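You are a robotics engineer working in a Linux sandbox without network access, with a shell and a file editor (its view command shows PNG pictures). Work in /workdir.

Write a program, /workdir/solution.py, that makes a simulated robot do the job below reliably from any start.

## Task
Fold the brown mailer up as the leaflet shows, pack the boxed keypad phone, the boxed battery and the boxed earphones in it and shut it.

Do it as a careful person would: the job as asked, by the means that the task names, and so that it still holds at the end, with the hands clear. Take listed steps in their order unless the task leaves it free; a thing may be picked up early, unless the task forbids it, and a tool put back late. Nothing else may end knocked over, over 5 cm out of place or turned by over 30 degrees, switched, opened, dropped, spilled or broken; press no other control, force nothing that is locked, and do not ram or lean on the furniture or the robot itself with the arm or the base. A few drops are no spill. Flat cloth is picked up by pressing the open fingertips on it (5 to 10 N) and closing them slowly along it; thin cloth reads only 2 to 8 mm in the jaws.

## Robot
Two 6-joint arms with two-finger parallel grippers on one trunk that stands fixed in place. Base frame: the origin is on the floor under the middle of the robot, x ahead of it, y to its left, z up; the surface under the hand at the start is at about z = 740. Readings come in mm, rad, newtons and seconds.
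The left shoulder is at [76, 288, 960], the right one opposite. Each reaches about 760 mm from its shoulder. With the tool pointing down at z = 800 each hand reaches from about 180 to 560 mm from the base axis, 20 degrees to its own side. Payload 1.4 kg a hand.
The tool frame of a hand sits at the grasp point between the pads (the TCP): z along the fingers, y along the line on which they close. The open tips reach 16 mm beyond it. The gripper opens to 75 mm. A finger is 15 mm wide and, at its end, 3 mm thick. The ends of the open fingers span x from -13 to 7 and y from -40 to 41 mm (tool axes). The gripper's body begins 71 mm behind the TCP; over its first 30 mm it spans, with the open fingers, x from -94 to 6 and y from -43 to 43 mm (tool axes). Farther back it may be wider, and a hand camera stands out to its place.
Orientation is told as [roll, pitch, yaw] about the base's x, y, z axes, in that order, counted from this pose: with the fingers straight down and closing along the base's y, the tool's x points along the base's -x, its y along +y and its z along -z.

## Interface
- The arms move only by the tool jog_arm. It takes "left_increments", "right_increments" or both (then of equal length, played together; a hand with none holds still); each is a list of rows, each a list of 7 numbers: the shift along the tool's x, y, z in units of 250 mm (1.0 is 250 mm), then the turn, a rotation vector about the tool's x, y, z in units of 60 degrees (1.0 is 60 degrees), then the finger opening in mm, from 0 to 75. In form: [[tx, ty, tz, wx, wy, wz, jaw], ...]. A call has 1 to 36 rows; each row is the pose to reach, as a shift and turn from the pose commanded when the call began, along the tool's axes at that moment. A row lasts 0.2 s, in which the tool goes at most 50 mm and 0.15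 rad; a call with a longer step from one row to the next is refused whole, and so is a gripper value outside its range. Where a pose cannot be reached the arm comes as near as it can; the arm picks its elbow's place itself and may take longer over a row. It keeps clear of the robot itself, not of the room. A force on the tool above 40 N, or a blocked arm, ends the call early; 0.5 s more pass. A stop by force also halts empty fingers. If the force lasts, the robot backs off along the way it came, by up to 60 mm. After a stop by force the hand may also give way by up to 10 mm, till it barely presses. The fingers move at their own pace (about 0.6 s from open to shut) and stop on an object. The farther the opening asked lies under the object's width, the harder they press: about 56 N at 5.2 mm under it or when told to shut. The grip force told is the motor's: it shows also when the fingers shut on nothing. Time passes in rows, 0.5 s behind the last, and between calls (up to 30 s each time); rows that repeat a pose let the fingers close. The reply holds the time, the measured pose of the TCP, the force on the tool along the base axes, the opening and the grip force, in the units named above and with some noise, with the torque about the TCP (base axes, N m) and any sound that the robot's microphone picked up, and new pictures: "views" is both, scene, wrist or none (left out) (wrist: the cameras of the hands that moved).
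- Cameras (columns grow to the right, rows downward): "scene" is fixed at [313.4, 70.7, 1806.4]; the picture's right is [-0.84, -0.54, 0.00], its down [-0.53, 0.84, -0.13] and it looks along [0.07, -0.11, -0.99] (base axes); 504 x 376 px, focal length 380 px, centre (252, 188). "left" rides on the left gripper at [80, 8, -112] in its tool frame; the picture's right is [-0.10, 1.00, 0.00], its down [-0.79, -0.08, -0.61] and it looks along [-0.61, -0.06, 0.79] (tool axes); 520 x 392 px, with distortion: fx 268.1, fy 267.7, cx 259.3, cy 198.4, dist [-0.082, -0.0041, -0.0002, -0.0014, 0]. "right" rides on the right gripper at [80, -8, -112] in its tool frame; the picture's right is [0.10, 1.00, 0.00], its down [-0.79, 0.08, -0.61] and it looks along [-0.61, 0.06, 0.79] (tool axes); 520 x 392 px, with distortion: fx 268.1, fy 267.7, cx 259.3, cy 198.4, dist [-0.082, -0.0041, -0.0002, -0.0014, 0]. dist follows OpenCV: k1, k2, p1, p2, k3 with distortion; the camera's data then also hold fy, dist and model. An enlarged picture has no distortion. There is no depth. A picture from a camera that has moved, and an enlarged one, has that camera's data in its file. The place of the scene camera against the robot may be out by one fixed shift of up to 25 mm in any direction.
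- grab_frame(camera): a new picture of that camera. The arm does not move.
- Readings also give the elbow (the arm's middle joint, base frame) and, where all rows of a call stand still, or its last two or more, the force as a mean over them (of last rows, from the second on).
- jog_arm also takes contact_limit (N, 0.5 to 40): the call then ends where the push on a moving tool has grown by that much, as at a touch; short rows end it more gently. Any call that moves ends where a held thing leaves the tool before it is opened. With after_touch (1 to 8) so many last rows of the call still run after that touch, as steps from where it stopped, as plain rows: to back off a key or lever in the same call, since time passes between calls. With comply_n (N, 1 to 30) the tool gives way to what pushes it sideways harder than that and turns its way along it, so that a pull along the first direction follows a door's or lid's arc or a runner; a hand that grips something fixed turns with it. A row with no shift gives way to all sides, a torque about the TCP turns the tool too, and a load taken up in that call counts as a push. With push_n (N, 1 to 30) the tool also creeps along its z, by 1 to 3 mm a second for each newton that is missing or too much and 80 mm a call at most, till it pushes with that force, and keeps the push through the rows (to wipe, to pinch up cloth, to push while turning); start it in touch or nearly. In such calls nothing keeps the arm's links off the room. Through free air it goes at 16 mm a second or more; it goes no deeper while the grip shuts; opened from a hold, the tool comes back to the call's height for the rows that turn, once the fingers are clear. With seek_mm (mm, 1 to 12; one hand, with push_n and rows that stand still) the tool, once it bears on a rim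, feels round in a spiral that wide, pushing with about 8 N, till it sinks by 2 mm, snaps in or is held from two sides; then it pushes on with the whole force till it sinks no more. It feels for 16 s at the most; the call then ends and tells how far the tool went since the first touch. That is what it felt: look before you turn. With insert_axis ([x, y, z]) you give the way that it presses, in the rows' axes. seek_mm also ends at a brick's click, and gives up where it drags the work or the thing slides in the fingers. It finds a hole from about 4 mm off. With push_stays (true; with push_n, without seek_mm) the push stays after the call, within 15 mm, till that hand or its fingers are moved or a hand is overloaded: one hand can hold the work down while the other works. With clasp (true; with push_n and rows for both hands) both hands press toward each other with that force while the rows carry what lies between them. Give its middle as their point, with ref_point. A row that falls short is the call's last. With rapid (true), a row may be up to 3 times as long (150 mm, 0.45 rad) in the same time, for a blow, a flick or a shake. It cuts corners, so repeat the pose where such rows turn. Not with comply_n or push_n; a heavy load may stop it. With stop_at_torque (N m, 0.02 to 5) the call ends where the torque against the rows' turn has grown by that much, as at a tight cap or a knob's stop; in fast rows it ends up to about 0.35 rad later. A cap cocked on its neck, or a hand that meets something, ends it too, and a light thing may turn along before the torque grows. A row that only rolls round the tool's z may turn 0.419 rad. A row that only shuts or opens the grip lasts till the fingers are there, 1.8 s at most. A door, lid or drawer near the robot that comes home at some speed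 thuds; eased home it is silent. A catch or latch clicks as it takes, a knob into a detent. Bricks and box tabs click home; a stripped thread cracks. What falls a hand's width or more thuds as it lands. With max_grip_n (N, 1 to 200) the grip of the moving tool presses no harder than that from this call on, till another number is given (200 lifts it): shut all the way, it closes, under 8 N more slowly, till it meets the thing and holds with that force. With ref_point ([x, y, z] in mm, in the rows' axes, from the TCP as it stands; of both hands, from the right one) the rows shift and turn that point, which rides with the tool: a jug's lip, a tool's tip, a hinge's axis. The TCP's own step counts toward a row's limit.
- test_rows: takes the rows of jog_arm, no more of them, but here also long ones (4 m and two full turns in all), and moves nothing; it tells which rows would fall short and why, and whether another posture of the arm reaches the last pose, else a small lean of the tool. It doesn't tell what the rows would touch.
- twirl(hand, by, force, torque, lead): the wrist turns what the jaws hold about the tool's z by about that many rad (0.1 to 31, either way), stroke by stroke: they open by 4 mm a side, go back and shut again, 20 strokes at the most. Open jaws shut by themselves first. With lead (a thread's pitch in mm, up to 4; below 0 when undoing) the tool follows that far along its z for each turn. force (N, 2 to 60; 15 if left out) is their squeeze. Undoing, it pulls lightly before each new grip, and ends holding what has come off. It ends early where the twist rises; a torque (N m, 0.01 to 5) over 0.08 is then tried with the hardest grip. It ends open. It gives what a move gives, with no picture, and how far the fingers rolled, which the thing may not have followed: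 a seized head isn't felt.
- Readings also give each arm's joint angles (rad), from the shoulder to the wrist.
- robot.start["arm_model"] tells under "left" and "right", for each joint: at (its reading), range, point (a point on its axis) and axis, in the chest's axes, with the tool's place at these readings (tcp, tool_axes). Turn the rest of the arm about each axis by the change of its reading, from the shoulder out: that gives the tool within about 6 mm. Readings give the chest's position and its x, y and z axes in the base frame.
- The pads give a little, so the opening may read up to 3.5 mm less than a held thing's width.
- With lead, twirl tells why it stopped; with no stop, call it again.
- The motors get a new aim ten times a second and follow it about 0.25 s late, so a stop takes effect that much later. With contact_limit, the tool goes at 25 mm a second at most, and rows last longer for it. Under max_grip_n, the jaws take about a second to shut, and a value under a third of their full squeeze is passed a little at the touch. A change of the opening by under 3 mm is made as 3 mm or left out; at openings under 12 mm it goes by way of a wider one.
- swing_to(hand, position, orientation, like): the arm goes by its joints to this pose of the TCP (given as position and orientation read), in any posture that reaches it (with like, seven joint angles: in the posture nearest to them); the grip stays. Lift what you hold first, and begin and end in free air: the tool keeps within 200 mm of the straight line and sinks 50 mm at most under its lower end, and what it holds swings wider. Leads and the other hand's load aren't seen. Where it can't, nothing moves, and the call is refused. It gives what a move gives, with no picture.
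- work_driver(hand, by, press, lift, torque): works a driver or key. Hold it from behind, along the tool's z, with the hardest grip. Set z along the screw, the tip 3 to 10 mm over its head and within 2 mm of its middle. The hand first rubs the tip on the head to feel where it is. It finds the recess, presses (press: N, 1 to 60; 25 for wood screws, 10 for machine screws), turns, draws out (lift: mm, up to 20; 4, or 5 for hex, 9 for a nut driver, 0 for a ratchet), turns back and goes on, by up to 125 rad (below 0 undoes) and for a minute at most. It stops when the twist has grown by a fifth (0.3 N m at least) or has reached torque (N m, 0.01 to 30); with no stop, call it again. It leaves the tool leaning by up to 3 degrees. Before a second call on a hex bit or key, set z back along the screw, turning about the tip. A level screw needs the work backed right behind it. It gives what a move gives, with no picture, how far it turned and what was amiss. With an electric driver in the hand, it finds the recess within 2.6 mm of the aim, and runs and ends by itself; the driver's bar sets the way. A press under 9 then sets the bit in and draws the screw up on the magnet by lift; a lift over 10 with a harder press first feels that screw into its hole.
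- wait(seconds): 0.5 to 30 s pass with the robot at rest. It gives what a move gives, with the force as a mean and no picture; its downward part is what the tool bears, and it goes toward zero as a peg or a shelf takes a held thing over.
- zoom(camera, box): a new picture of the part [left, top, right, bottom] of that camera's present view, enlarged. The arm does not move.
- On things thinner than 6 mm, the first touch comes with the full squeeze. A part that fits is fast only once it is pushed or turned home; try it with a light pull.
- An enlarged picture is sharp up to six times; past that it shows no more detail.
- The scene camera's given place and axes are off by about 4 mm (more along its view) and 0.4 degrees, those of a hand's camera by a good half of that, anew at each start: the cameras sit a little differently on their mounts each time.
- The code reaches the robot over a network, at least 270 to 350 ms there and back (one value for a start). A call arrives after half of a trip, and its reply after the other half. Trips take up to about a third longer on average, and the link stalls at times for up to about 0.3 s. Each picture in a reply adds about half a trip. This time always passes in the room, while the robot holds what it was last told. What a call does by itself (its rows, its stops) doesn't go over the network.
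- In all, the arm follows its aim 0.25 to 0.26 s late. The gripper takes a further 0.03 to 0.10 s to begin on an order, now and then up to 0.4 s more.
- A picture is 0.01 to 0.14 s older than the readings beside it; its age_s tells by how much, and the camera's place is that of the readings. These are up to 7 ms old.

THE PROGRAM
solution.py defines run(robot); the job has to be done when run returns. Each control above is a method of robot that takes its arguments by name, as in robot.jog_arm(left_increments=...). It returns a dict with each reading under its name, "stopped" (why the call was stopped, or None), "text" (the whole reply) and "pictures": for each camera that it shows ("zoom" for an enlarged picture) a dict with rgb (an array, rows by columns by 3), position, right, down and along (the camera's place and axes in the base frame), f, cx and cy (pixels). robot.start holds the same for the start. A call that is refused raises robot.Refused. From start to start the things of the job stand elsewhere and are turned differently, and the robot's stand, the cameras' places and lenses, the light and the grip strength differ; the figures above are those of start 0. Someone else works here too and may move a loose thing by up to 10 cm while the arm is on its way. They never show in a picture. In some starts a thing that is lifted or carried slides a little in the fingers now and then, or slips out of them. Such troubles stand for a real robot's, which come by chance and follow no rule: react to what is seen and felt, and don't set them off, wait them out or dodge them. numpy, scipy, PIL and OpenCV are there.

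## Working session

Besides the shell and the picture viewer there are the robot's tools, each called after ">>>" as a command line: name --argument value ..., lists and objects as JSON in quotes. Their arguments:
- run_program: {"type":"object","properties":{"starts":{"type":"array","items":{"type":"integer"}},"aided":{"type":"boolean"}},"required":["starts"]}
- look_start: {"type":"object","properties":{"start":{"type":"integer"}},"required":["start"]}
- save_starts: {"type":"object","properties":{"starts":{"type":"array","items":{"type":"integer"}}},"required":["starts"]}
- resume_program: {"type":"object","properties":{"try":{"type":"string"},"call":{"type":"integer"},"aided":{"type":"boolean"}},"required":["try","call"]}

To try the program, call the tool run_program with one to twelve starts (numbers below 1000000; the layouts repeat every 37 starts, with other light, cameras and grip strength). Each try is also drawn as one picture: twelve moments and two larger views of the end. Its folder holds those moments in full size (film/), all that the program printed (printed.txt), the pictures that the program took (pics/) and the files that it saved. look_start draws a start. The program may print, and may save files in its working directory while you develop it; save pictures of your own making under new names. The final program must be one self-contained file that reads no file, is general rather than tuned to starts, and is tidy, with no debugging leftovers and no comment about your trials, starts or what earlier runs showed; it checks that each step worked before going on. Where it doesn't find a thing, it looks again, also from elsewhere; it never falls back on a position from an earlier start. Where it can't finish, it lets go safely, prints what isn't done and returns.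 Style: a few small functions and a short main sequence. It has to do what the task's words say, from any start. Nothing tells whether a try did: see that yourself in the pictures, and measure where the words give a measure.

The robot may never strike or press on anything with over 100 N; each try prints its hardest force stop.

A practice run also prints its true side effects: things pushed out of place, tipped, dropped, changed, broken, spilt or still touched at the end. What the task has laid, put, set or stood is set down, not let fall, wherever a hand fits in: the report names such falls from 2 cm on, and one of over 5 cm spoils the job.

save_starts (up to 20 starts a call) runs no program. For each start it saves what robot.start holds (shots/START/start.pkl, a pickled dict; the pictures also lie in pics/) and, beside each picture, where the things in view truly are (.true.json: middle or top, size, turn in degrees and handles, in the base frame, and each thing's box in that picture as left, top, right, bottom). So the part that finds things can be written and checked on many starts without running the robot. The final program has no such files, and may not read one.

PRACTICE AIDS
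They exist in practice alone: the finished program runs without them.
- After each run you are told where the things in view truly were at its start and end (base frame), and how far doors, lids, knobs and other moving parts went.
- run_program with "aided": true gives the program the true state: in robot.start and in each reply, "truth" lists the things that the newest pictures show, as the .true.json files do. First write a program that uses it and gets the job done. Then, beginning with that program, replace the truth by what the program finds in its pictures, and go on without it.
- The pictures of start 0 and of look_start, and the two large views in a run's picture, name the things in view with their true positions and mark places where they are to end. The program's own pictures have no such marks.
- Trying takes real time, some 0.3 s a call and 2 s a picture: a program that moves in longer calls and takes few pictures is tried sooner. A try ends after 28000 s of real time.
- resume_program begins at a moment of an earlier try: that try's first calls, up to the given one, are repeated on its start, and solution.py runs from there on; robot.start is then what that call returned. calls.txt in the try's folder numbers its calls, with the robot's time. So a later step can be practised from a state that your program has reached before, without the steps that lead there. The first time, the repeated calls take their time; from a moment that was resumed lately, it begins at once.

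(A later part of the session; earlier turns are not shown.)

>>> run_program --starts '[40,41,43,44,47,48,51,55,58,59,70,93]' --aided true

```text
start 40: the program ran to its end; ended at 1369 s after 678 calls; force stops 0; side effects: none; picture: runs/066_start40/film.png
truly, at the start (base frame, mm): brown mailer middle [380.0, 91.0, 741.0], turned 126.0 degrees; boxed keypad phone middle [340.0, 376.0, 749.0], turned -123.0 degrees; brown mailer inside top [377.0, 89.0, 743.0], turned 126.0 degrees; boxed battery middle [298.0, -237.0, 748.0], turned 177.0 degrees; boxed earphones middle [544.0, -175.0, 748.0], turned 116.0 degrees; brown mailer right outer wall middle [304.0, 196.0, 741.0], turned to -0.0 degrees (shut 90.0, open 0.0); brown mailer right front ear middle [381.0, 241.0, 741.0], turned to -0.0 degrees (shut 90.0, open 0.0); brown mailer right wall top middle [283.0, 224.0, 741.0], turned to 0.0 degrees (shut 90.0, open 0.0); brown mailer right inner wall middle [263.0, 252.0, 741.0], turned to 0.0 degrees (shut 90.0, open 0.0); brown mailer right back ear middle [237.0, 136.0, 741.0], turned to 0.0 degrees (shut 90.0, open 0.0); brown mailer front wall middle [453.0, 144.0, 741.0], turned to 0.0 degrees (shut 90.0, open 0.0); brown mailer lid middle [235.0, -15.0, 741.0], turned to -0.0 degrees (shut 90.0, open 0.0); brown mailer left lid wing middle [300.0, -104.0, 741.0], turned to 0.0 degrees (shut 90.0, open 0.0); brown mailer back wall middle [307.0, 38.0, 741.0], turned to -0.0 degrees (shut 90.0, open 0.0); brown mailer tuck flap middle [167.0, -65.0, 741.0], turned to -0.0 degrees (shut 90.0, open 0.0); brown mailer left back ear middle [380.0, -59.0, 741.0], turned to 0.0 degrees (shut 90.0, open 0.0)
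truly, at the end (base frame, mm): brown mailer middle [398.0, -10.0, 741.0], turned -89.0 degrees; boxed keypad phone middle [408.0, -5.0, 752.0], turned 92.0 degrees; brown mailer inside top [402.0, -10.0, 743.0], turned -89.0 degrees; boxed battery middle [393.0, 20.0, 770.0], turned -178.0 degrees; boxed earphones middle [394.0, -46.0, 770.0], turned -178.0 degrees; brown mailer left wall top middle [397.0, 85.0, 805.0], turned to 88.2 degrees (shut 90.0, open 0.0); brown mailer right wall top middle [399.0, -105.0, 804.0], turned to 91.2 degrees (shut 90.0, open 0.0); brown mailer left outer wall middle [397.0, 89.0, 773.0], turned to 89.6 degrees (shut 90.0, open 0.0); brown mailer left lid wing middle [398.0, 78.0, 779.0], turned to 89.1 degrees (shut 90.0, open 0.0); brown mailer right outer wall middle [399.0, -108.0, 773.0], turned to 89.6 degrees (shut 90.0, open 0.0); brown mailer left inner wall middle [397.0, 82.0, 774.0], turned to 91.1 degrees (shut 90.0, open 0.0); brown mailer left front ear middle [364.0, 85.0, 772.0], turned to 89.5 degrees (shut 90.0, open 0.0); brown mailer right lid wing middle [400.0, -97.0, 779.0], turned to 89.0 degrees (shut 90.0, open 0.0); brown mailer left back ear middle [429.0, 86.0, 771.0], turned to 89.5 degrees (shut 90.0, open 0.0); brown mailer right front ear middle [366.0, -105.0, 772.0], turned to 89.5 degrees (shut 90.0, open 0.0); brown mailer right inner wall middle [399.0, -101.0, 773.0], turned to 88.1 degrees (shut 90.0, open 0.0)
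truly, parts that move: brown mailer right outer wall turns from 90 (shut) to 0 (open) degrees: -0 at the start, -0.1 to 90.4 on the way, 89.6 at the end; brown mailer right front ear turns from 90 (shut) to 0 (open) degrees: -0 at the start, -42.7 to 153.8 on the way, 89.5 at the end; brown mailer right wall top turns from 90 (shut) to 0 (open) degrees: 0 at the start, -0.1 to 99.5 on the way, 91.2 at the end; brown mailer right inner wall turns from 90 (shut) to 0 (open) degrees: 0 at the start, 0 to 111.5 on the way, 88.1 at the end; brown mailer right back ear turns from 90 (shut) to 0 (open) degrees: 0 at the start, -25.1 to 155.3 on the way, 89.5 at the end; brown mailer front wall turns from 90 (shut) to 0 (open) degrees: 0 at the start, 0 to 150.8 on the way, 89.2 at the end; brown mailer lid turns from 90 (shut) to 0 (open) degrees: -0 at the start, -4.7 to 91.1 on the way, 91.1 at the end; brown mailer left lid wing turns from 90 (shut) to 0 (open) degrees: 0 at the start, 0 to 159.7 on the way, 89.1 at the end
DONE

start 41: the program ran to its end; ended at 1723 s after 910 calls; force stops 0; side effects: post mailer front is still touched; post mailer left inner is still touched; picture: runs/066_start41/film.png
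truly, at the start (base frame, mm): brown mailer middle [405.0, 55.0, 741.0], turned 123.0 degrees; boxed keypad phone middle [386.0, 368.0, 749.0], turned -7.0 degrees; brown mailer inside top [401.0, 52.0, 743.0], turned 123.0 degrees; boxed battery middle [284.0, -298.0, 748.0], turned -64.0 degrees; boxed earphones middle [416.0, -293.0, 748.0], turned 92.0 degrees; brown mailer left lid wing middle [313.0, -136.0, 741.0], turned to 0.0 degrees (shut 90.0, open 0.0); brown mailer right outer wall middle [334.0, 164.0, 741.0], turned to -0.0 degrees (shut 90.0, open 0.0); brown mailer right wall top middle [315.0, 193.0, 741.0], turned to 0.0 degrees (shut 90.0, open 0.0); brown mailer right inner wall middle [297.0, 222.0, 741.0], turned to 0.0 degrees (shut 90.0, open 0.0); brown mailer right front ear middle [414.0, 205.0, 741.0], turned to -0.0 degrees (shut 90.0, open 0.0); brown mailer left back ear middle [396.0, -96.0, 741.0], turned to 0.0 degrees (shut 90.0, open 0.0); brown mailer lid middle [254.0, -43.0, 741.0], turned to -0.0 degrees (shut 90.0, open 0.0); brown mailer right back ear middle [264.0, 108.0, 741.0], turned to 0.0 degrees (shut 90.0, open 0.0); brown mailer back wall middle [329.0, 5.0, 741.0], turned to -0.0 degrees (shut 90.0, open 0.0); brown mailer tuck flap middle [182.0, -89.0, 741.0], turned to -0.0 degrees (shut 90.0, open 0.0); brown mailer front wall middle [480.0, 104.0, 741.0], turned to 0.0 degrees (shut 90.0, open 0.0)
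truly, at the end (base frame, mm): brown mailer middle [420.0, -9.0, 742.0], turned -90.0 degrees; boxed keypad phone middle [386.0, 368.0, 749.0], turned -7.0 degrees; brown mailer inside top [424.0, -8.0, 743.0], turned -90.0 degrees; boxed battery middle [341.0, -365.0, 748.0], turned 0.0 degrees; boxed earphones middle [442.0, -349.0, 748.0], turned 0.0 degrees; brown mailer left front ear middle [386.0, 86.0, 772.0], turned to 89.6 degrees (shut 90.0, open 0.0); brown mailer left outer wall middle [419.0, 90.0, 773.0], turned to 90.0 degrees (shut 90.0, open 0.0); brown mailer left inner wall middle [419.0, 83.0, 776.0], turned to 111.0 degrees (shut 90.0, open 0.0); brown mailer left wall top middle [419.0, 86.0, 806.0], turned to 69.0 degrees (shut 90.0, open 0.0); brown mailer front wall middle [361.0, -9.0, 773.0], turned to 90.1 degrees (shut 90.0, open 0.0); brown mailer right front ear middle [388.0, -109.0, 772.0], turned to 79.4 degrees (shut 90.0, open 0.0); brown mailer left back ear middle [455.0, 87.0, 774.0], turned to 89.6 degrees (shut 90.0, open 0.0); brown mailer right back ear middle [457.0, -108.0, 774.0], turned to 78.4 degrees (shut 90.0, open 0.0); brown mailer right outer wall middle [421.0, -139.0, 742.0], turned to 0.5 degrees (shut 90.0, open 0.0); brown mailer back wall middle [482.0, -8.0, 773.0], turned to 85.0 degrees (shut 90.0, open 0.0); brown mailer right wall top middle [421.0, -173.0, 742.0], turned to 0.1 degrees (shut 90.0, open 0.0)
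truly, parts that move: brown mailer left lid wing turns from 90 (shut) to 0 (open) degrees: 0 at the start, 0 to 15 on the way, 2.2 at the end; brown mailer right outer wall turns from 90 (shut) to 0 (open) degrees: -0 at the start, -0.1 to 1.9 on the way, 0.5 at the end; brown mailer right wall top turns from 90 (shut) to 0 (open) degrees: 0 at the start, -0.2 to 0.7 on the way, 0.1 at the end; brown mailer right inner wall turns from 90 (shut) to 0 (open) degrees: 0 at the start, -0.1 to 0.2 on the way, -0.1 at the end; brown mailer right front ear turns from 90 (shut) to 0 (open) degrees: -0 at the start, -73.5 to 154.2 on the way, 79.4 at the end; brown mailer left back ear turns from 90 (shut) to 0 (open) degrees: 0 at the start, -29.7 to 151 on the way, 89.6 at the end; brown mailer lid turns from 90 (shut) to 0 (open) degrees: -0 at the start, -12 to 10.7 on the way, 0.6 at the end; brown mailer right back ear turns from 90 (shut) to 0 (open) degrees: 0 at the start, -29.5 to 152.1 on the way, 78.4 at the end
Trouble: the mailer does not slide to the work place
Trouble: an arm met something unforeseen
aborted

start 43: the program ran to its end; ended at 1510 s after 765 calls; force stops 0; side effects: none; picture: runs/066_start43/film.png
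truly, at the start (base frame, mm): brown mailer middle [411.0, 168.0, 741.0], turned -157.0 degrees; boxed keypad phone middle [283.0, 392.0, 749.0], turned 17.0 degrees; brown mailer inside top [412.0, 165.0, 743.0], turned -157.0 degrees; boxed battery middle [288.0, -248.0, 748.0], turned 72.0 degrees; boxed earphones middle [431.0, -211.0, 748.0], turned -111.0 degrees; brown mailer front wall middle [376.0, 252.0, 741.0], turned to 0.0 degrees (shut 90.0, open 0.0); brown mailer right front ear middle [264.0, 204.0, 741.0], turned to -0.0 degrees (shut 90.0, open 0.0); brown mailer right outer wall middle [291.0, 118.0, 741.0], turned to -0.0 degrees (shut 90.0, open 0.0); brown mailer right wall top middle [259.0, 105.0, 741.0], turned to 0.0 degrees (shut 90.0, open 0.0); brown mailer right lid wing middle [378.0, -40.0, 741.0], turned to 0.0 degrees (shut 90.0, open 0.0); brown mailer right inner wall middle [227.0, 92.0, 741.0], turned to 0.0 degrees (shut 90.0, open 0.0); brown mailer right back ear middle [333.0, 39.0, 741.0], turned to 0.0 degrees (shut 90.0, open 0.0); brown mailer left front ear middle [488.0, 298.0, 741.0], turned to -0.0 degrees (shut 90.0, open 0.0); brown mailer back wall middle [446.0, 85.0, 741.0], turned to -0.0 degrees (shut 90.0, open 0.0); brown mailer left outer wall middle [531.0, 219.0, 741.0], turned to -0.0 degrees (shut 90.0, open 0.0); brown mailer left wall top middle [563.0, 232.0, 741.0], turned to 0.0 degrees (shut 90.0, open 0.0)
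truly, at the end (base frame, mm): brown mailer middle [394.0, -8.0, 741.0], turned -89.0 degrees; boxed keypad phone middle [404.0, -5.0, 752.0], turned -89.0 degrees; brown mailer inside top [398.0, -8.0, 743.0], turned -89.0 degrees; boxed battery middle [392.0, 21.0, 770.0], turned 2.0 degrees; boxed earphones middle [393.0, -42.0, 770.0], turned -179.0 degrees; brown mailer left wall top middle [393.0, 87.0, 805.0], turned to 87.3 degrees (shut 90.0, open 0.0); brown mailer right wall top middle [395.0, -103.0, 805.0], turned to 88.9 degrees (shut 90.0, open 0.0); brown mailer left outer wall middle [393.0, 91.0, 773.0], turned to 89.6 degrees (shut 90.0, open 0.0); brown mailer left lid wing middle [394.0, 79.0, 779.0], turned to 89.1 degrees (shut 90.0, open 0.0); brown mailer left inner wall middle [393.0, 83.0, 774.0], turned to 92.1 degrees (shut 90.0, open 0.0); brown mailer right outer wall middle [395.0, -106.0, 773.0], turned to 89.6 degrees (shut 90.0, open 0.0); brown mailer right lid wing middle [395.0, -95.0, 779.0], turned to 89.1 degrees (shut 90.0, open 0.0); brown mailer right inner wall middle [395.0, -99.0, 774.0], turned to 90.5 degrees (shut 90.0, open 0.0); brown mailer right front ear middle [362.0, -103.0, 772.0], turned to 89.5 degrees (shut 90.0, open 0.0); brown mailer right back ear middle [427.0, -103.0, 771.0], turned to 89.5 degrees (shut 90.0, open 0.0); brown mailer lid middle [394.0, -8.0, 802.0], turned to 91.2 degrees (shut 90.0, open 0.0)
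truly, parts that move: brown mailer front wall turns from 90 (shut) to 0 (open) degrees: 0 at the start, 0 to 158.5 on the way, 89.2 at the end; brown mailer right front ear turns from 90 (shut) to 0 (open) degrees: -0 at the start, -69.4 to 154.2 on the way, 89.5 at the end; brown mailer right outer wall turns from 90 (shut) to 0 (open) degrees: -0 at the start, -0.1 to 90.4 on the way, 89.6 at the end; brown mailer right wall top turns from 90 (shut) to 0 (open) degrees: 0 at the start, -0.1 to 98.7 on the way, 88.9 at the end; brown mailer right lid wing turns from 90 (shut) to 0 (open) degrees: 0 at the start, 0 to 166 on the way, 89.1 at the end; brown mailer right inner wall turns from 90 (shut) to 0 (open) degrees: 0 at the start, -1.5 to 110.1 on the way, 90.5 at the end; brown mailer right back ear turns from 90 (shut) to 0 (open) degrees: 0 at the start, -37.8 to 156 on the way, 89.5 at the end; brown mailer left front ear turns from 90 (shut) to 0 (open) degrees: -0 at the start, -69.4 to 153.8 on the way, 89.5 at the end
Trouble: an arm met something unforeseen
Trouble: an arm met something unforeseen
Trouble: a finger is caught
DONE

start 44: the program ran to its end; ended at 1448 s after 798 calls; force stops 0; side effects: none; picture: runs/066_start44/film.png
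truly, at the start (base frame, mm): brown mailer middle [325.0, 61.0, 741.0], turned -87.0 degrees; boxed keypad phone middle [426.0, 388.0, 749.0], turned 98.0 degrees; brown mailer inside top [329.0, 61.0, 743.0], turned -87.0 degrees; boxed battery middle [370.0, -238.0, 748.0], turned -9.0 degrees; boxed earphones middle [557.0, -141.0, 748.0], turned 109.0 degrees; brown mailer right wall top middle [335.0, -104.0, 741.0], turned to 0.0 degrees (shut 90.0, open 0.0); brown mailer right inner wall middle [336.0, -138.0, 741.0], turned to 0.0 degrees (shut 90.0, open 0.0); brown mailer right outer wall middle [333.0, -69.0, 741.0], turned to -0.0 degrees (shut 90.0, open 0.0); brown mailer right front ear middle [243.0, -65.0, 741.0], turned to -0.0 degrees (shut 90.0, open 0.0); brown mailer right back ear middle [421.0, -55.0, 741.0], turned to 0.0 degrees (shut 90.0, open 0.0); brown mailer left outer wall middle [318.0, 191.0, 741.0], turned to -0.0 degrees (shut 90.0, open 0.0); brown mailer left front ear middle [230.0, 177.0, 741.0], turned to -0.0 degrees (shut 90.0, open 0.0); brown mailer left wall top middle [316.0, 226.0, 741.0], turned to 0.0 degrees (shut 90.0, open 0.0); brown mailer left inner wall middle [314.0, 260.0, 741.0], turned to 0.0 degrees (shut 90.0, open 0.0); brown mailer front wall middle [235.0, 56.0, 741.0], turned to -0.0 degrees (shut 90.0, open 0.0); brown mailer left back ear middle [408.0, 187.0, 741.0], turned to 0.0 degrees (shut 90.0, open 0.0)
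truly, at the end (base frame, mm): brown mailer middle [416.0, -12.0, 741.0], turned -92.0 degrees; boxed keypad phone middle [421.0, 392.0, 749.0], turned 0.0 degrees; brown mailer inside top [420.0, -12.0, 743.0], turned -92.0 degrees; boxed battery middle [406.0, -335.0, 748.0], turned 0.0 degrees; boxed earphones middle [526.0, -333.0, 748.0], turned 1.0 degrees; brown mailer right inner wall middle [409.0, -211.0, 742.0], turned to 0.0 degrees (shut 90.0, open 0.0); brown mailer right wall top middle [411.0, -177.0, 742.0], turned to -0.1 degrees (shut 90.0, open 0.0); brown mailer left inner wall middle [423.0, 187.0, 742.0], turned to 0.1 degrees (shut 90.0, open 0.0); brown mailer right front ear middle [323.0, -130.0, 742.0], turned to 0.0 degrees (shut 90.0, open 0.0); brown mailer left front ear middle [331.0, 112.0, 742.0], turned to 0.0 degrees (shut 90.0, open 0.0); brown mailer left wall top middle [422.0, 153.0, 742.0], turned to -0.1 degrees (shut 90.0, open 0.0); brown mailer right outer wall middle [412.0, -142.0, 742.0], turned to 0.1 degrees (shut 90.0, open 0.0); brown mailer left outer wall middle [421.0, 118.0, 742.0], turned to 0.0 degrees (shut 90.0, open 0.0); brown mailer right back ear middle [501.0, -136.0, 742.0], turned to 0.0 degrees (shut 90.0, open 0.0); brown mailer left back ear middle [509.0, 89.0, 766.0], turned to 68.8 degrees (shut 90.0, open 0.0); brown mailer front wall middle [326.0, -9.0, 742.0], turned to 0.0 degrees (shut 90.0, open 0.0)
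truly, parts that move: brown mailer right wall top turns from 90 (shut) to 0 (open) degrees: 0 at the start, -0.1 to 0 on the way, -0.1 at the end; brown mailer right inner wall turns from 90 (shut) to 0 (open) degrees: 0 at the start, -0.1 to 0.1 on the way, 0 at the end; brown mailer right outer wall turns from 90 (shut) to 0 (open) degrees: -0 at the start, -0 to 0.2 on the way, 0.1 at the end; brown mailer right front ear turns from 90 (shut) to 0 (open) degrees: -0 at the start, -0 to -0 on the way, 0 at the end; brown mailer right back ear turns from 90 (shut) to 0 (open) degrees: 0 at the start, 0 to 0 on the way, 0 at the end; brown mailer left outer wall turns from 90 (shut) to 0 (open) degrees: -0 at the start, -0 to 0.1 on the way, 0 at the end; brown mailer left front ear turns from 90 (shut) to 0 (open) degrees: -0 at the start, -0 to 0.1 on the way, 0 at the end; brown mailer left wall top turns from 90 (shut) to 0 (open) degrees: 0 at the start, -0.1 to 0.5 on the way, -0.1 at the end
FAILED raising the back wall 798

start 47: the program ran to its end; ended at 1184 s after 608 calls; force stops 0; side effects: none; picture: runs/066_start47/film.png
truly, at the start (base frame, mm): brown mailer middle [437.0, -60.0, 741.0], turned -99.0 degrees; boxed keypad phone middle [359.0, 304.0, 749.0], turned -42.0 degrees; brown mailer inside top [441.0, -61.0, 743.0], turned -99.0 degrees; boxed battery middle [348.0, -367.0, 748.0], turned -27.0 degrees; boxed earphones middle [518.0, -336.0, 748.0], turned 117.0 degrees; brown mailer right inner wall middle [406.0, -257.0, 741.0], turned to 0.0 degrees (shut 90.0, open 0.0); brown mailer right wall top middle [411.0, -223.0, 741.0], turned to 0.0 degrees (shut 90.0, open 0.0); brown mailer right outer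 wall middle [417.0, -189.0, 741.0], turned to -0.0 degrees (shut 90.0, open 0.0); brown mailer right front ear middle [330.0, -166.0, 741.0], turned to -0.0 degrees (shut 90.0, open 0.0); brown mailer right back ear middle [506.0, -194.0, 741.0], turned to 0.0 degrees (shut 90.0, open 0.0); brown mailer left front ear middle [368.0, 73.0, 741.0], turned to -0.0 degrees (shut 90.0, open 0.0); brown mailer front wall middle [348.0, -46.0, 741.0], turned to 0.0 degrees (shut 90.0, open 0.0); brown mailer left outer wall middle [457.0, 68.0, 741.0], turned to -0.0 degrees (shut 90.0, open 0.0); brown mailer back wall middle [527.0, -74.0, 741.0], turned to -0.0 degrees (shut 90.0, open 0.0); brown mailer right lid wing middle [598.0, -197.0, 741.0], turned to 0.0 degrees (shut 90.0, open 0.0); brown mailer left wall top middle [463.0, 103.0, 741.0], turned to 0.0 degrees (shut 90.0, open 0.0)
truly, at the end (base frame, mm): brown mailer middle [422.0, -1.0, 741.0], turned -93.0 degrees; boxed keypad phone middle [432.0, 3.0, 752.0], turned -92.0 degrees; brown mailer inside top [426.0, -2.0, 743.0], turned -93.0 degrees; boxed earphones middle [414.0, -37.0, 770.0], turned 178.0 degrees; brown mailer right wall top middle [417.0, -97.0, 804.0], turned to 91.3 degrees (shut 90.0, open 0.0); brown mailer left wall top middle [426.0, 94.0, 805.0], turned to 86.9 degrees (shut 90.0, open 0.0); brown mailer right outer wall middle [417.0, -100.0, 773.0], turned to 89.6 degrees (shut 90.0, open 0.0); brown mailer left outer wall middle [426.0, 97.0, 773.0], turned to 89.6 degrees (shut 90.0, open 0.0); brown mailer right lid wing middle [418.0, -89.0, 779.0], turned to 89.5 degrees (shut 90.0, open 0.0); brown mailer right inner wall middle [417.0, -93.0, 773.0], turned to 88.1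 degrees (shut 90.0, open 0.0); brown mailer right back ear middle [449.0, -98.0, 771.0], turned to 89.5 degrees (shut 90.0, open 0.0); brown mailer left front ear middle [393.0, 95.0, 772.0], turned to 89.5 degrees (shut 90.0, open 0.0); brown mailer left lid wing middle [426.0, 86.0, 779.0], turned to 89.1 degrees (shut 90.0, open 0.0); brown mailer right front ear middle [384.0, -95.0, 772.0], turned to 89.5 degrees (shut 90.0, open 0.0); brown mailer left inner wall middle [426.0, 90.0, 774.0], turned to 92.4 degrees (shut 90.0, open 0.0); brown mailer left back ear middle [458.0, 92.0, 771.0], turned to 89.5 degrees (shut 90.0, open 0.0)
truly, parts that move: brown mailer right inner wall turns from 90 (shut) to 0 (open) degrees: 0 at the start, -0.1 to 98.9 on the way, 88.1 at the end; brown mailer right wall top turns from 90 (shut) to 0 (open) degrees: 0 at the start, -0.1 to 98.8 on the way, 91.3 at the end; brown mailer right outer wall turns from 90 (shut) to 0 (open) degrees: -0 at the start, -0.1 to 90.4 on the way, 89.6 at the end; brown mailer right front ear turns from 90 (shut) to 0 (open) degrees: -0 at the start, -73.4 to 154.3 on the way, 89.5 at the end; brown mailer right back ear turns from 90 (shut) to 0 (open) degrees: 0 at the start, -37.2 to 153.9 on the way, 89.5 at the end; brown mailer left front ear turns from 90 (shut) to 0 (open) degrees: -0 at the start, -73.4 to 153.8 on the way, 89.5 at the end; brown mailer front wall turns from 90 (shut) to 0 (open) degrees: 0 at the start, 0 to 159.7 on the way, 89.2 at the end; brown mailer left outer wall turns from 90 (shut) to 0 (open) degrees: -0 at the start, -8.9 to 90.4 on the way, 89.6 at the end
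DONE

start 48: the program ran to its end; ended at 1212 s after 605 calls; force stops 3, the hardest at 40 N; side effects: none; picture: runs/066_start48/film.png
truly, at the start (base frame, mm): brown mailer middle [457.0, 37.0, 741.0], turned 132.0 degrees; boxed keypad phone middle [504.0, 367.0, 749.0], turned 145.0 degrees; brown mailer inside top [454.0, 34.0, 743.0], turned 132.0 degrees; boxed battery middle [416.0, -261.0, 748.0], turned -101.0 degrees; boxed earphones middle [632.0, -224.0, 748.0], turned -53.0 degrees; brown mailer left lid wing middle [396.0, -166.0, 741.0], turned to 0.0 degrees (shut 90.0, open 0.0); brown mailer lid middle [323.0, -83.0, 741.0], turned to -0.0 degrees (shut 90.0, open 0.0); brown mailer left back ear middle [471.0, -113.0, 741.0], turned to 0.0 degrees (shut 90.0, open 0.0); brown mailer tuck flap middle [260.0, -140.0, 741.0], turned to -0.0 degrees (shut 90.0, open 0.0); brown mailer back wall middle [390.0, -24.0, 741.0], turned to -0.0 degrees (shut 90.0, open 0.0); brown mailer right inner wall middle [325.0, 185.0, 741.0], turned to 0.0 degrees (shut 90.0, open 0.0); brown mailer right wall top middle [347.0, 160.0, 741.0], turned to 0.0 degrees (shut 90.0, open 0.0); brown mailer right outer wall middle [371.0, 134.0, 741.0], turned to -0.0 degrees (shut 90.0, open 0.0); brown mailer right back ear middle [310.0, 68.0, 741.0], turned to 0.0 degrees (shut 90.0, open 0.0); brown mailer left outer wall middle [544.0, -60.0, 741.0], turned to -0.0 degrees (shut 90.0, open 0.0); brown mailer left wall top middle [567.0, -86.0, 741.0], turned to 0.0 degrees (shut 90.0, open 0.0)
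truly, at the end (base frame, mm): brown mailer middle [413.0, -15.0, 741.0], turned -89.0 degrees; boxed keypad phone middle [426.0, -5.0, 752.0], turned 91.0 degrees; brown mailer inside top [417.0, -15.0, 743.0], turned -89.0 degrees; boxed battery middle [373.0, -400.0, 748.0], turned 175.0 degrees; boxed earphones middle [561.0, -355.0, 748.0], turned -90.0 degrees; brown mailer right wall top middle [414.0, -110.0, 805.0], turned to 89.5 degrees (shut 90.0, open 0.0); brown mailer right lid wing middle [474.0, -125.0, 863.0], turned to 1.1 degrees (shut 90.0, open 0.0); brown mailer right outer wall middle [414.0, -113.0, 773.0], turned to 89.6 degrees (shut 90.0, open 0.0); brown mailer left wall top middle [412.0, 80.0, 805.0], turned to 83.5 degrees (shut 90.0, open 0.0); brown mailer right inner wall middle [414.0, -106.0, 774.0], turned to 89.9 degrees (shut 90.0, open 0.0); brown mailer left lid wing middle [472.0, 96.0, 863.0], turned to 1.1 degrees (shut 90.0, open 0.0); brown mailer left outer wall middle [412.0, 84.0, 773.0], turned to 89.6 degrees (shut 90.0, open 0.0); brown mailer left inner wall middle [412.0, 77.0, 774.0], turned to 95.8 degrees (shut 90.0, open 0.0); brown mailer front wall middle [354.0, -15.0, 773.0], turned to 89.7 degrees (shut 90.0, open 0.0); brown mailer tuck flap middle [473.0, -14.0, 947.0], turned to 0.1 degrees (shut 90.0, open 0.0); brown mailer lid middle [473.0, -14.0, 862.0], turned to 0.5 degrees (shut 90.0, open 0.0)
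truly, parts that move: brown mailer left lid wing turns from 90 (shut) to 0 (open) degrees: 0 at the start, 0 to 12.9 on the way, 1.1 at the end; brown mailer lid turns from 90 (shut) to 0 (open) degrees: -0 at the start, -0.3 to 8.1 on the way, 0.5 at the end; brown mailer left back ear turns from 90 (shut) to 0 (open) degrees: 0 at the start, -30 to 152.6 on the way, 89.5 at the end; brown mailer tuck flap turns from 90 (shut) to 0 (open) degrees: -0 at the start, -0 to 0.1 on the way, 0.1 at the end; brown mailer back wall turns from 90 (shut) to 0 (open) degrees: -0 at the start, -0 to 149.2 on the way, 89.4 at the end; brown mailer right inner wall turns from 90 (shut) to 0 (open) degrees: 0 at the start, 0 to 108 on the way, 89.9 at the end; brown mailer right wall top turns from 90 (shut) to 0 (open) degrees: 0 at the start, -0.5 to 98.6 on the way, 89.5 at the end; brown mailer right outer wall turns from 90 (shut) to 0 (open) degrees: -0 at the start, -0.1 to 90.4 on the way, 89.6 at the end
Trouble: an arm met something unforeseen
Trouble: an arm met something unforeseen
Trouble: an arm met something unforeseen
Trouble: an arm met something unforeseen
Trouble: an arm met something unforeseen
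Trouble: an arm met something unforeseen
Trouble: an arm met something unforeseen
Trouble: an arm met something unforeseen
FAILED packing the battery 605

start 51: the program ran to its end; ended at 1277 s after 637 calls; force stops 0; side effects: none; picture: runs/066_start51/film.png
truly, at the start (base frame, mm): brown mailer middle [466.0, 16.0, 741.0], turned -60.0 degrees; boxed keypad phone middle [370.0, 388.0, 749.0], turned 108.0 degrees; brown mailer inside top [470.0, 18.0, 743.0], turned -60.0 degrees; boxed battery middle [566.0, -305.0, 748.0], turned 0.0 degrees; boxed earphones middle [605.0, -218.0, 748.0], turned -90.0 degrees; brown mailer left wall top middle [384.0, 159.0, 741.0], turned to 0.0 degrees (shut 90.0, open 0.0); brown mailer left inner wall middle [367.0, 189.0, 741.0], turned to 0.0 degrees (shut 90.0, open 0.0); brown mailer left outer wall middle [402.0, 129.0, 741.0], turned to -0.0 degrees (shut 90.0, open 0.0); brown mailer left front ear middle [329.0, 77.0, 741.0], turned to -0.0 degrees (shut 90.0, open 0.0); brown mailer left back ear middle [483.0, 165.0, 741.0], turned to 0.0 degrees (shut 90.0, open 0.0); brown mailer front wall middle [388.0, -29.0, 741.0], turned to 0.0 degrees (shut 90.0, open 0.0); brown mailer left lid wing middle [568.0, 201.0, 741.0], turned to 0.0 degrees (shut 90.0, open 0.0); brown mailer back wall middle [545.0, 61.0, 741.0], turned to -0.0 degrees (shut 90.0, open 0.0); brown mailer lid middle [622.0, 105.0, 741.0], turned to -0.0 degrees (shut 90.0, open 0.0); brown mailer right front ear middle [449.0, -134.0, 741.0], turned to -0.0 degrees (shut 90.0, open 0.0); brown mailer right outer wall middle [531.0, -97.0, 741.0], turned to -0.0 degrees (shut 90.0, open 0.0)
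truly, at the end (base frame, mm): brown mailer middle [407.0, -8.0, 741.0], turned -92.0 degrees; boxed keypad phone middle [418.0, -2.0, 752.0], turned -93.0 degrees; brown mailer inside top [411.0, -8.0, 743.0], turned -92.0 degrees; brown mailer left wall top middle [411.0, 87.0, 805.0], turned to 87.8 degrees (shut 90.0, open 0.0); brown mailer right wall top middle [404.0, -103.0, 804.0], turned to 91.2 degrees (shut 90.0, open 0.0); brown mailer left outer wall middle [411.0, 91.0, 773.0], turned to 89.6 degrees (shut 90.0, open 0.0); brown mailer left lid wing middle [411.0, 79.0, 779.0], turned to 89.1 degrees (shut 90.0, open 0.0); brown mailer right outer wall middle [403.0, -106.0, 773.0], turned to 89.6 degrees (shut 90.0, open 0.0); brown mailer left inner wall middle [411.0, 83.0, 774.0], turned to 91.5 degrees (shut 90.0, open 0.0); brown mailer right lid wing middle [404.0, -95.0, 779.0], turned to 89.0 degrees (shut 90.0, open 0.0); brown mailer right inner wall middle [404.0, -99.0, 773.0], turned to 88.2 degrees (shut 90.0, open 0.0); brown mailer lid middle [408.0, -8.0, 802.0], turned to 91.1 degrees (shut 90.0, open 0.0); brown mailer tuck flap middle [351.0, -6.0, 772.0], turned to 88.5 degrees (shut 90.0, open 0.0); brown mailer front wall middle [348.0, -6.0, 773.0], turned to 89.2 degrees (shut 90.0, open 0.0); brown mailer back wall middle [466.0, -10.0, 773.0], turned to 91.2 degrees (shut 90.0, open 0.0); mailer leaflet middle [828.0, -99.0, 873.0], turned -105.0 degrees
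truly, parts that move: brown mailer left wall top turns from 90 (shut) to 0 (open) degrees: 0 at the start, -0.1 to 93.9 on the way, 87.8 at the end; brown mailer left inner wall turns from 90 (shut) to 0 (open) degrees: 0 at the start, 0 to 110 on the way, 91.5 at the end; brown mailer left outer wall turns from 90 (shut) to 0 (open) degrees: -0 at the start, -7 to 90.4 on the way, 89.6 at the end; brown mailer left front ear turns from 90 (shut) to 0 (open) degrees: -0 at the start, -72.2 to 154.3 on the way, 89.5 at the end; brown mailer left back ear turns from 90 (shut) to 0 (open) degrees: 0 at the start, -40.9 to 153.2 on the way, 89.5 at the end; brown mailer front wall turns from 90 (shut) to 0 (open) degrees: 0 at the start, 0 to 159.3 on the way, 89.2 at the end; brown mailer left lid wing turns from 90 (shut) to 0 (open) degrees: 0 at the start, 0 to 168.3 on the way, 89.1 at the end; brown mailer back wall turns from 90 (shut) to 0 (open) degrees: -0 at the start, -0 to 152.1 on the way, 91.2 at the end
DONE

start 55: the program ran to its end; ended at 1241 s after 615 calls; force stops 0; side effects: none; picture: runs/066_start55/film.png
truly, at the start (base frame, mm): brown mailer middle [473.0, 28.0, 741.0], turned -119.0 degrees; boxed keypad phone middle [435.0, 355.0, 749.0], turned -84.0 degrees; brown mailer inside top [476.0, 26.0, 743.0], turned -119.0 degrees; boxed battery middle [427.0, -272.0, 748.0], turned 80.0 degrees; boxed earphones middle [652.0, -356.0, 748.0], turned -152.0 degrees; brown mailer front wall middle [394.0, 72.0, 741.0], turned to 0.0 degrees (shut 90.0, open 0.0); brown mailer left front ear middle [454.0, 177.0, 741.0], turned to -0.0 degrees (shut 90.0, open 0.0); brown mailer right front ear middle [335.0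, -34.0, 741.0], turned to -0.0 degrees (shut 90.0, open 0.0); brown mailer right inner wall middle [375.0, -145.0, 741.0], turned to 0.0 degrees (shut 90.0, open 0.0); brown mailer right wall top middle [391.0, -116.0, 741.0], turned to 0.0 degrees (shut 90.0, open 0.0); brown mailer right outer wall middle [409.0, -85.0, 741.0], turned to -0.0 degrees (shut 90.0, open 0.0); brown mailer left outer wall middle [536.0, 141.0, 741.0], turned to -0.0 degrees (shut 90.0, open 0.0); brown mailer left wall top middle [554.0, 171.0, 741.0], turned to 0.0 degrees (shut 90.0, open 0.0); brown mailer right back ear middle [491.0, -121.0, 741.0], turned to 0.0 degrees (shut 90.0, open 0.0); brown mailer left inner wall middle [570.0, 201.0, 741.0], turned to 0.0 degrees (shut 90.0, open 0.0); brown mailer back wall middle [551.0, -17.0, 741.0], turned to -0.0 degrees (shut 90.0, open 0.0)
truly, at the end (base frame, mm): brown mailer middle [416.0, -3.0, 741.0], turned -93.0 degrees; boxed keypad phone middle [429.0, 9.0, 752.0], turned 87.0 degrees; brown mailer inside top [420.0, -3.0, 743.0], turned -93.0 degrees; brown mailer left wall top middle [420.0, 92.0, 804.0], turned to 91.4 degrees (shut 90.0, open 0.0); brown mailer right wall top middle [412.0, -98.0, 804.0], turned to 92.8 degrees (shut 90.0, open 0.0); brown mailer left outer wall middle [421.0, 96.0, 773.0], turned to 89.6 degrees (shut 90.0, open 0.0); brown mailer right outer wall middle [412.0, -101.0, 773.0], turned to 89.6 degrees (shut 90.0, open 0.0); brown mailer left lid wing middle [421.0, 84.0, 779.0], turned to 89.0 degrees (shut 90.0, open 0.0); brown mailer left inner wall middle [420.0, 89.0, 773.0], turned to 87.9 degrees (shut 90.0, open 0.0); brown mailer right lid wing middle [413.0, -90.0,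 779.0], turned to 89.0 degrees (shut 90.0, open 0.0); brown mailer right inner wall middle [412.0, -94.0, 773.0], turned to 86.5 degrees (shut 90.0, open 0.0); brown mailer lid middle [416.0, -3.0, 802.0], turned to 91.1 degrees (shut 90.0, open 0.0); brown mailer tuck flap middle [360.0, 0.0, 772.0], turned to 88.5 degrees (shut 90.0, open 0.0); brown mailer front wall middle [357.0, 0.0, 773.0], turned to 89.2 degrees (shut 90.0, open 0.0); brown mailer back wall middle [475.0, -5.0, 773.0], turned to 91.2 degrees (shut 90.0, open 0.0)
truly, parts that move: brown mailer front wall turns from 90 (shut) to 0 (open) degrees: 0 at the start, 0 to 158.4 on the way, 89.2 at the end; brown mailer left front ear turns from 90 (shut) to 0 (open) degrees: -0 at the start, -69 to 154.7 on the way, 89.5 at the end; brown mailer right front ear turns from 90 (shut) to 0 (open) degrees: -0 at the start, -69 to 154.8 on the way, 89.5 at the end; brown mailer right inner wall turns from 90 (shut) to 0 (open) degrees: 0 at the start, 0 to 106.7 on the way, 86.5 at the end; brown mailer right wall top turns from 90 (shut) to 0 (open) degrees: 0 at the start, -0.1 to 99.2 on the way, 92.8 at the end; brown mailer right outer wall turns from 90 (shut) to 0 (open) degrees: -0 at the start, -0.1 to 90.4 on the way, 89.6 at the end; brown mailer left outer wall turns from 90 (shut) to 0 (open) degrees: -0 at the start, -8 to 90.4 on the way, 89.6 at the end; brown mailer left wall top turns from 90 (shut) to 0 (open) degrees: 0 at the start, -0.1 to 98 on the way, 91.4 at the end
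DONE

start 58: the program ran to its end; ended at 1256 s after 630 calls; force stops 0; side effects: none; picture: runs/066_start58/film.png
truly, at the start (base frame, mm): brown mailer middle [498.0, 89.0, 741.0], turned 145.0 degrees; boxed keypad phone middle [354.0, 382.0, 749.0], turned 123.0 degrees; brown mailer inside top [495.0, 85.0, 743.0], turned 145.0 degrees; boxed battery middle [586.0, -216.0, 748.0], turned -38.0 degrees; boxed earphones middle [350.0, -328.0, 748.0], turned -29.0 degrees; brown mailer right back ear middle [347.0, 85.0, 741.0], turned to 0.0 degrees (shut 90.0, open 0.0); brown mailer right wall top middle [362.0, 183.0, 741.0], turned to 0.0 degrees (shut 90.0, open 0.0); brown mailer right inner wall middle [334.0, 202.0, 741.0], turned to 0.0 degrees (shut 90.0, open 0.0); brown mailer right outer wall middle [391.0, 163.0, 741.0], turned to -0.0 degrees (shut 90.0, open 0.0); brown mailer tuck flap middle [346.0, -129.0, 741.0], turned to -0.0 degrees (shut 90.0, open 0.0); brown mailer right lid wing middle [304.0, 4.0, 741.0], turned to 0.0 degrees (shut 90.0, open 0.0); brown mailer lid middle [395.0, -59.0, 741.0], turned to -0.0 degrees (shut 90.0, open 0.0); brown mailer right front ear middle [449.0, 231.0, 741.0], turned to -0.0 degrees (shut 90.0, open 0.0); brown mailer back wall middle [446.0, 14.0, 741.0], turned to -0.0 degrees (shut 90.0, open 0.0); brown mailer left lid wing middle [485.0, -122.0, 741.0], turned to 0.0 degrees (shut 90.0, open 0.0); brown mailer front wall middle [549.0, 163.0, 741.0], turned to 0.0 degrees (shut 90.0, open 0.0)
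truly, at the end (base frame, mm): brown mailer middle [406.0, -5.0, 741.0], turned -91.0 degrees; boxed keypad phone middle [416.0, -3.0, 752.0], turned 89.0 degrees; brown mailer inside top [410.0, -5.0, 743.0], turned -91.0 degrees; boxed battery middle [402.0, 23.0, 770.0], turned 0.0 degrees; boxed earphones middle [401.0, -42.0, 770.0], turned 0.0 degrees; brown mailer left wall top middle [408.0, 90.0, 805.0], turned to 85.1 degrees (shut 90.0, open 0.0); brown mailer right wall top middle [404.0, -100.0, 805.0], turned to 87.5 degrees (shut 90.0, open 0.0); brown mailer left outer wall middle [408.0, 94.0, 773.0], turned to 89.6 degrees (shut 90.0, open 0.0); brown mailer left lid wing middle [408.0, 82.0, 779.0], turned to 89.0 degrees (shut 90.0, open 0.0); brown mailer left inner wall middle [408.0, 86.0, 774.0], turned to 94.2 degrees (shut 90.0, open 0.0); brown mailer left front ear middle [375.0, 91.0, 772.0], turned to 89.5 degrees (shut 90.0, open 0.0); brown mailer left back ear middle [440.0, 90.0, 771.0], turned to 89.5 degrees (shut 90.0, open 0.0); brown mailer right outer wall middle [404.0, -103.0, 773.0], turned to 89.6 degrees (shut 90.0, open 0.0); brown mailer right inner wall middle [404.0, -96.0, 774.0], turned to 91.9 degrees (shut 90.0, open 0.0); brown mailer right lid wing middle [405.0, -91.0, 779.0], turned to 92.0 degrees (shut 90.0, open 0.0); brown mailer right front ear middle [371.0, -99.0, 772.0], turned to 89.5 degrees (shut 90.0, open 0.0)
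truly, parts that move: brown mailer right back ear turns from 90 (shut) to 0 (open) degrees: 0 at the start, -37.1 to 153.4 on the way, 89.5 at the end; brown mailer right wall top turns from 90 (shut) to 0 (open) degrees: 0 at the start, -0.1 to 99.3 on the way, 87.5 at the end; brown mailer right inner wall turns from 90 (shut) to 0 (open) degrees: 0 at the start, 0 to 110.5 on the way, 91.9 at the end; brown mailer right outer wall turns from 90 (shut) to 0 (open) degrees: -0 at the start, -0.1 to 90.4 on the way, 89.6 at the end; brown mailer tuck flap turns from 90 (shut) to 0 (open) degrees: -0 at the start, -0 to 141.8 on the way, 88.4 at the end; brown mailer right lid wing turns from 90 (shut) to 0 (open) degrees: 0 at the start, 0 to 167.2 on the way, 92 at the end; brown mailer lid turns from 90 (shut) to 0 (open) degrees: -0 at the start, -5.2 to 91.2 on the way, 90.7 at the end; brown mailer right front ear turns from 90 (shut) to 0 (open) degrees: -0 at the start, -72.6 to 154.4 on the way, 89.5 at the end
DONE

start 59: the program ran to its end; ended at 1252 s after 627 calls; force stops 0; side effects: none; picture: runs/066_start59/film.png
truly, at the start (base frame, mm): brown mailer middle [397.0, -42.0, 741.0], turned 46.0 degrees; boxed keypad phone middle [347.0, 306.0, 749.0], turned 130.0 degrees; brown mailer inside top [395.0, -39.0, 743.0], turned 46.0 degrees; boxed battery middle [596.0, -214.0, 748.0], turned 29.0 degrees; boxed earphones middle [441.0, -424.0, 748.0], turned -127.0 degrees; brown mailer left front ear middle [378.0, -191.0, 741.0], turned to -0.0 degrees (shut 90.0, open 0.0); brown mailer left inner wall middle [260.0, -186.0, 741.0], turned to 0.0 degrees (shut 90.0, open 0.0); brown mailer left wall top middle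 [283.0, -161.0, 741.0], turned to 0.0 degrees (shut 90.0, open 0.0); brown mailer left outer wall middle [307.0, -136.0, 741.0], turned to -0.0 degrees (shut 90.0, open 0.0); brown mailer lid middle [268.0, 82.0, 741.0], turned to -0.0 degrees (shut 90.0, open 0.0); brown mailer tuck flap middle [206.0, 141.0, 741.0], turned to -0.0 degrees (shut 90.0, open 0.0); brown mailer left back ear middle [249.0, -68.0, 741.0], turned to 0.0 degrees (shut 90.0, open 0.0); brown mailer back wall middle [332.0, 21.0, 741.0], turned to -0.0 degrees (shut 90.0, open 0.0); brown mailer left lid wing middle [191.0, 3.0, 741.0], turned to 0.0 degrees (shut 90.0, open 0.0); brown mailer front wall middle [463.0, -105.0, 741.0], turned to 0.0 degrees (shut 90.0, open 0.0); brown mailer right lid wing middle [344.0, 162.0, 741.0], turned to 0.0 degrees (shut 90.0, open 0.0)
truly, at the end (base frame, mm): brown mailer middle [406.0, -2.0, 741.0], turned -89.0 degrees; boxed keypad phone middle [417.0, 2.0, 752.0], turned 91.0 degrees; brown mailer inside top [410.0, -2.0, 743.0], turned -89.0 degrees; boxed battery middle [398.0, 27.0, 770.0], turned 1.0 degrees; boxed earphones middle [400.0, -36.0, 770.0], turned -179.0 degrees; brown mailer right wall top middle [407.0, -97.0, 804.0], turned to 92.3 degrees (shut 90.0, open 0.0); brown mailer left wall top middle [404.0, 93.0, 805.0], turned to 88.5 degrees (shut 90.0, open 0.0); brown mailer right outer wall middle [407.0, -101.0, 773.0], turned to 89.6 degrees (shut 90.0, open 0.0); brown mailer left outer wall middle [404.0, 96.0, 773.0], turned to 89.6 degrees (shut 90.0, open 0.0); brown mailer right lid wing middle [407.0, -90.0, 779.0], turned to 89.0 degrees (shut 90.0, open 0.0); brown mailer right inner wall middle [407.0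, -94.0, 773.0], turned to 87.1 degrees (shut 90.0, open 0.0); brown mailer left front ear middle [371.0, 92.0, 772.0], turned to 89.5 degrees (shut 90.0, open 0.0); brown mailer left lid wing middle [405.0, 85.0, 779.0], turned to 89.1 degrees (shut 90.0, open 0.0); brown mailer right front ear middle [374.0, -98.0, 772.0], turned to 89.5 degrees (shut 90.0, open 0.0); brown mailer left inner wall middle [404.0, 89.0, 774.0], turned to 90.9 degrees (shut 90.0, open 0.0); brown mailer right back ear middle [439.0, -97.0, 771.0], turned to 89.5 degrees (shut 90.0, open 0.0)
truly, parts that move: brown mailer left front ear turns from 90 (shut) to 0 (open) degrees: -0 at the start, -74.5 to 154.9 on the way, 89.5 at the end; brown mailer left inner wall turns from 90 (shut) to 0 (open) degrees: 0 at the start, 0 to 103.5 on the way, 90.9 at the end; brown mailer left wall top turns from 90 (shut) to 0 (open) degrees: 0 at the start, -0.1 to 92.5 on the way, 88.5 at the end; brown mailer left outer wall turns from 90 (shut) to 0 (open) degrees: -0 at the start, -5.9 to 90.4 on the way, 89.6 at the end; brown mailer lid turns from 90 (shut) to 0 (open) degrees: -0 at the start, -10.8 to 91.1 on the way, 91.1 at the end; brown mailer tuck flap turns from 90 (shut) to 0 (open) degrees: -0 at the start, -1.2 to 138.3 on the way, 88.5 at the end; brown mailer left back ear turns from 90 (shut) to 0 (open) degrees: 0 at the start, -34.8 to 152.4 on the way, 89.5 at the end; brown mailer back wall turns from 90 (shut) to 0 (open) degrees: -0 at the start, -0 to 150.4 on the way, 91.2 at the end
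DONE

start 70: the program ran to its end; ended at 1237 s after 638 calls; force stops 0; side effects: none; picture: runs/066_start70/film.png
truly, at the start (base frame, mm): brown mailer middle [399.0, 69.0, 741.0], turned -46.0 degrees; boxed keypad phone middle [465.0, 436.0, 749.0], turned -5.0 degrees; brown mailer inside top [401.0, 72.0, 743.0], turned -46.0 degrees; boxed battery middle [660.0, -146.0, 748.0], turned 35.0 degrees; boxed earphones middle [402.0, -333.0, 748.0], turned -103.0 degrees; brown mailer left outer wall middle [308.0, 163.0, 741.0], turned to -0.0 degrees (shut 90.0, open 0.0); brown mailer left back ear middle [378.0, 218.0, 741.0], turned to 0.0 degrees (shut 90.0, open 0.0); brown mailer left wall top middle [284.0, 188.0, 741.0], turned to 0.0 degrees (shut 90.0, open 0.0); brown mailer back wall middle [464.0, 132.0, 741.0], turned to -0.0 degrees (shut 90.0, open 0.0); brown mailer left inner wall middle [260.0, 212.0, 741.0], turned to 0.0 degrees (shut 90.0, open 0.0); brown mailer right front ear middle [419.0, -80.0, 741.0], turned to -0.0 degrees (shut 90.0, open 0.0); brown mailer front wall middle [334.0, 7.0, 741.0], turned to 0.0 degrees (shut 90.0, open 0.0); brown mailer left front ear middle [250.0, 94.0, 741.0], turned to -0.0 degrees (shut 90.0, open 0.0); brown mailer left lid wing middle [451.0, 274.0, 741.0], turned to 0.0 degrees (shut 90.0, open 0.0); brown mailer lid middle [528.0, 194.0, 741.0], turned to -0.0 degrees (shut 90.0, open 0.0); brown mailer right outer wall middle [489.0, -24.0, 741.0], turned to -0.0 degrees (shut 90.0, open 0.0)
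truly, at the end (base frame, mm): brown mailer middle [404.0, -11.0, 741.0], turned -93.0 degrees; boxed keypad phone middle [415.0, -2.0, 752.0], turned -93.0 degrees; brown mailer inside top [408.0, -11.0, 743.0], turned -93.0 degrees; boxed battery middle [400.0, 21.0, 770.0], turned -2.0 degrees; brown mailer left wall top middle [410.0, 84.0, 805.0], turned to 87.3 degrees (shut 90.0, open 0.0); brown mailer right wall top middle [399.0, -106.0, 804.0], turned to 93.0 degrees (shut 90.0, open 0.0); brown mailer left outer wall middle [410.0, 87.0, 773.0], turned to 89.6 degrees (shut 90.0, open 0.0); brown mailer left lid wing middle [410.0, 76.0, 779.0], turned to 89.1 degrees (shut 90.0, open 0.0); brown mailer left inner wall middle [409.0, 80.0, 774.0], turned to 92.1 degrees (shut 90.0, open 0.0); brown mailer left front ear middle [377.0, 86.0, 772.0], turned to 89.5 degrees (shut 90.0, open 0.0); brown mailer left back ear middle [442.0, 82.0, 771.0], turned to 89.5 degrees (shut 90.0, open 0.0); brown mailer right outer wall middle [398.0, -109.0, 773.0], turned to 89.6 degrees (shut 90.0, open 0.0); brown mailer right lid wing middle [400.0, -98.0, 779.0], turned to 89.9 degrees (shut 90.0, open 0.0); brown mailer right inner wall middle [399.0, -102.0, 773.0], turned to 86.3 degrees (shut 90.0, open 0.0); brown mailer right front ear middle [366.0, -104.0, 772.0], turned to 89.5 degrees (shut 90.0, open 0.0); brown mailer right back ear middle [431.0, -108.0, 771.0], turned to 89.5 degrees (shut 90.0, open 0.0)
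truly, parts that move: brown mailer left outer wall turns from 90 (shut) to 0 (open) degrees: -0 at the start, -7.7 to 90.4 on the way, 89.6 at the end; brown mailer left back ear turns from 90 (shut) to 0 (open) degrees: 0 at the start, -36 to 153.9 on the way, 89.5 at the end; brown mailer left wall top turns from 90 (shut) to 0 (open) degrees: 0 at the start, -0.1 to 97.9 on the way, 87.3 at the end; brown mailer back wall turns from 90 (shut) to 0 (open) degrees: -0 at the start, -0 to 150.8 on the way, 91.2 at the end; brown mailer left inner wall turns from 90 (shut) to 0 (open) degrees: 0 at the start, 0 to 111.8 on the way, 92.1 at the end; brown mailer right front ear turns from 90 (shut) to 0 (open) degrees: -0 at the start, -73.4 to 154.2 on the way, 89.5 at the end; brown mailer front wall turns from 90 (shut) to 0 (open) degrees: 0 at the start, 0 to 159.7 on the way, 89.2 at the end; brown mailer left front ear turns from 90 (shut) to 0 (open) degrees: -0 at the start, -73.4 to 155 on the way, 89.5 at the end
DONE

start 93: the program ran to its end; ended at 476 s after 229 calls; force stops 0; side effects: post mailer right back ear is still touched; picture: runs/066_start93/film.png
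truly, at the start (base frame, mm): brown mailer middle [501.0, 51.0, 741.0], turned -153.0 degrees; boxed keypad phone middle [518.0, 394.0, 749.0], turned 165.0 degrees; brown mailer inside top [503.0, 48.0, 743.0], turned -153.0 degrees; boxed battery middle [544.0, -319.0, 748.0], turned 125.0 degrees; boxed earphones middle [699.0, -279.0, 748.0], turned -90.0 degrees; brown mailer right front ear middle [352.0, 76.0, 741.0], turned to -0.0 degrees (shut 90.0, open 0.0); brown mailer front wall middle [460.0, 132.0, 741.0], turned to 0.0 degrees (shut 90.0, open 0.0); brown mailer right outer wall middle [385.0, -8.0, 741.0], turned to -0.0 degrees (shut 90.0, open 0.0); brown mailer right wall top middle [354.0, -24.0, 741.0], turned to -0.0 degrees (shut 90.0, open 0.0); brown mailer right inner wall middle [323.0, -39.0, 741.0], turned to -0.0 degrees (shut 90.0, open 0.0); brown mailer left front ear middle [568.0, 186.0, 741.0], turned to -0.0 degrees (shut 90.0, open 0.0); brown mailer right back ear middle [433.0, -83.0, 741.0], turned to 0.0 degrees (shut 90.0, open 0.0); brown mailer back wall middle [542.0, -30.0, 741.0], turned to -0.0 degrees (shut 90.0, open 0.0); brown mailer left outer wall middle [617.0, 110.0, 741.0], turned to -0.0 degrees (shut 90.0, open 0.0); brown mailer right lid wing middle [484.0, -159.0, 741.0], turned to 0.0 degrees (shut 90.0, open 0.0); brown mailer left wall top middle [648.0, 126.0, 741.0], turned to 0.0 degrees (shut 90.0, open 0.0)
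truly, at the end (base frame, mm): brown mailer middle [249.0, -155.0, 90.0], turned 168.0 degrees; boxed keypad phone middle [518.0, 394.0, 749.0], turned 165.0 degrees; brown mailer inside top [250.0, -151.0, 91.0], turned 168.0 degrees; boxed battery middle [543.0, -336.0, 748.0], turned 179.0 degrees; boxed earphones middle [699.0, -279.0, 748.0], turned -90.0 degrees
truly, parts that move: brown mailer right front ear turns from 90 (shut) to 0 (open) degrees: -0 at the start, -0 to -0 on the way, -0 at the end; brown mailer front wall turns from 90 (shut) to 0 (open) degrees: 0 at the start, 0 to 0 on the way, -0 at the end; brown mailer right outer wall turns from 90 (shut) to 0 (open) degrees: -0 at the start, -4.3 to 1.9 on the way, -4.3 at the end; brown mailer right wall top turns from 90 (shut) to 0 (open) degrees: -0 at the start, -0.8 to 1.4 on the way, -0.8 at the end; brown mailer right inner wall turns from 90 (shut) to 0 (open) degrees: -0 at the start, -0.1 to 0.1 on the way, -0.1 at the end; brown mailer left front ear turns from 90 (shut) to 0 (open) degrees: -0 at the start, -0 to 0.5 on the way, 0.5 at the end; brown mailer right back ear turns from 90 (shut) to 0 (open) degrees: 0 at the start, -0.3 to 0.1 on the way, -0.3 at the end; brown mailer back wall turns from 90 (shut) to 0 (open) degrees: -0 at the start, -0 to 116.2 on the way, 53.7 at the end
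Trouble: the mailer is not where it was
Trouble: the mailer is not to be found
Trouble: the mailer is not to be found
Trouble: the mailer is not to be found
Trouble: the mailer is not to be found
Trouble: the mailer is not to be found
Trouble: the mailer is not to be found
Trouble: the mailer is not to be found
FAILED raising the back wall 229
```

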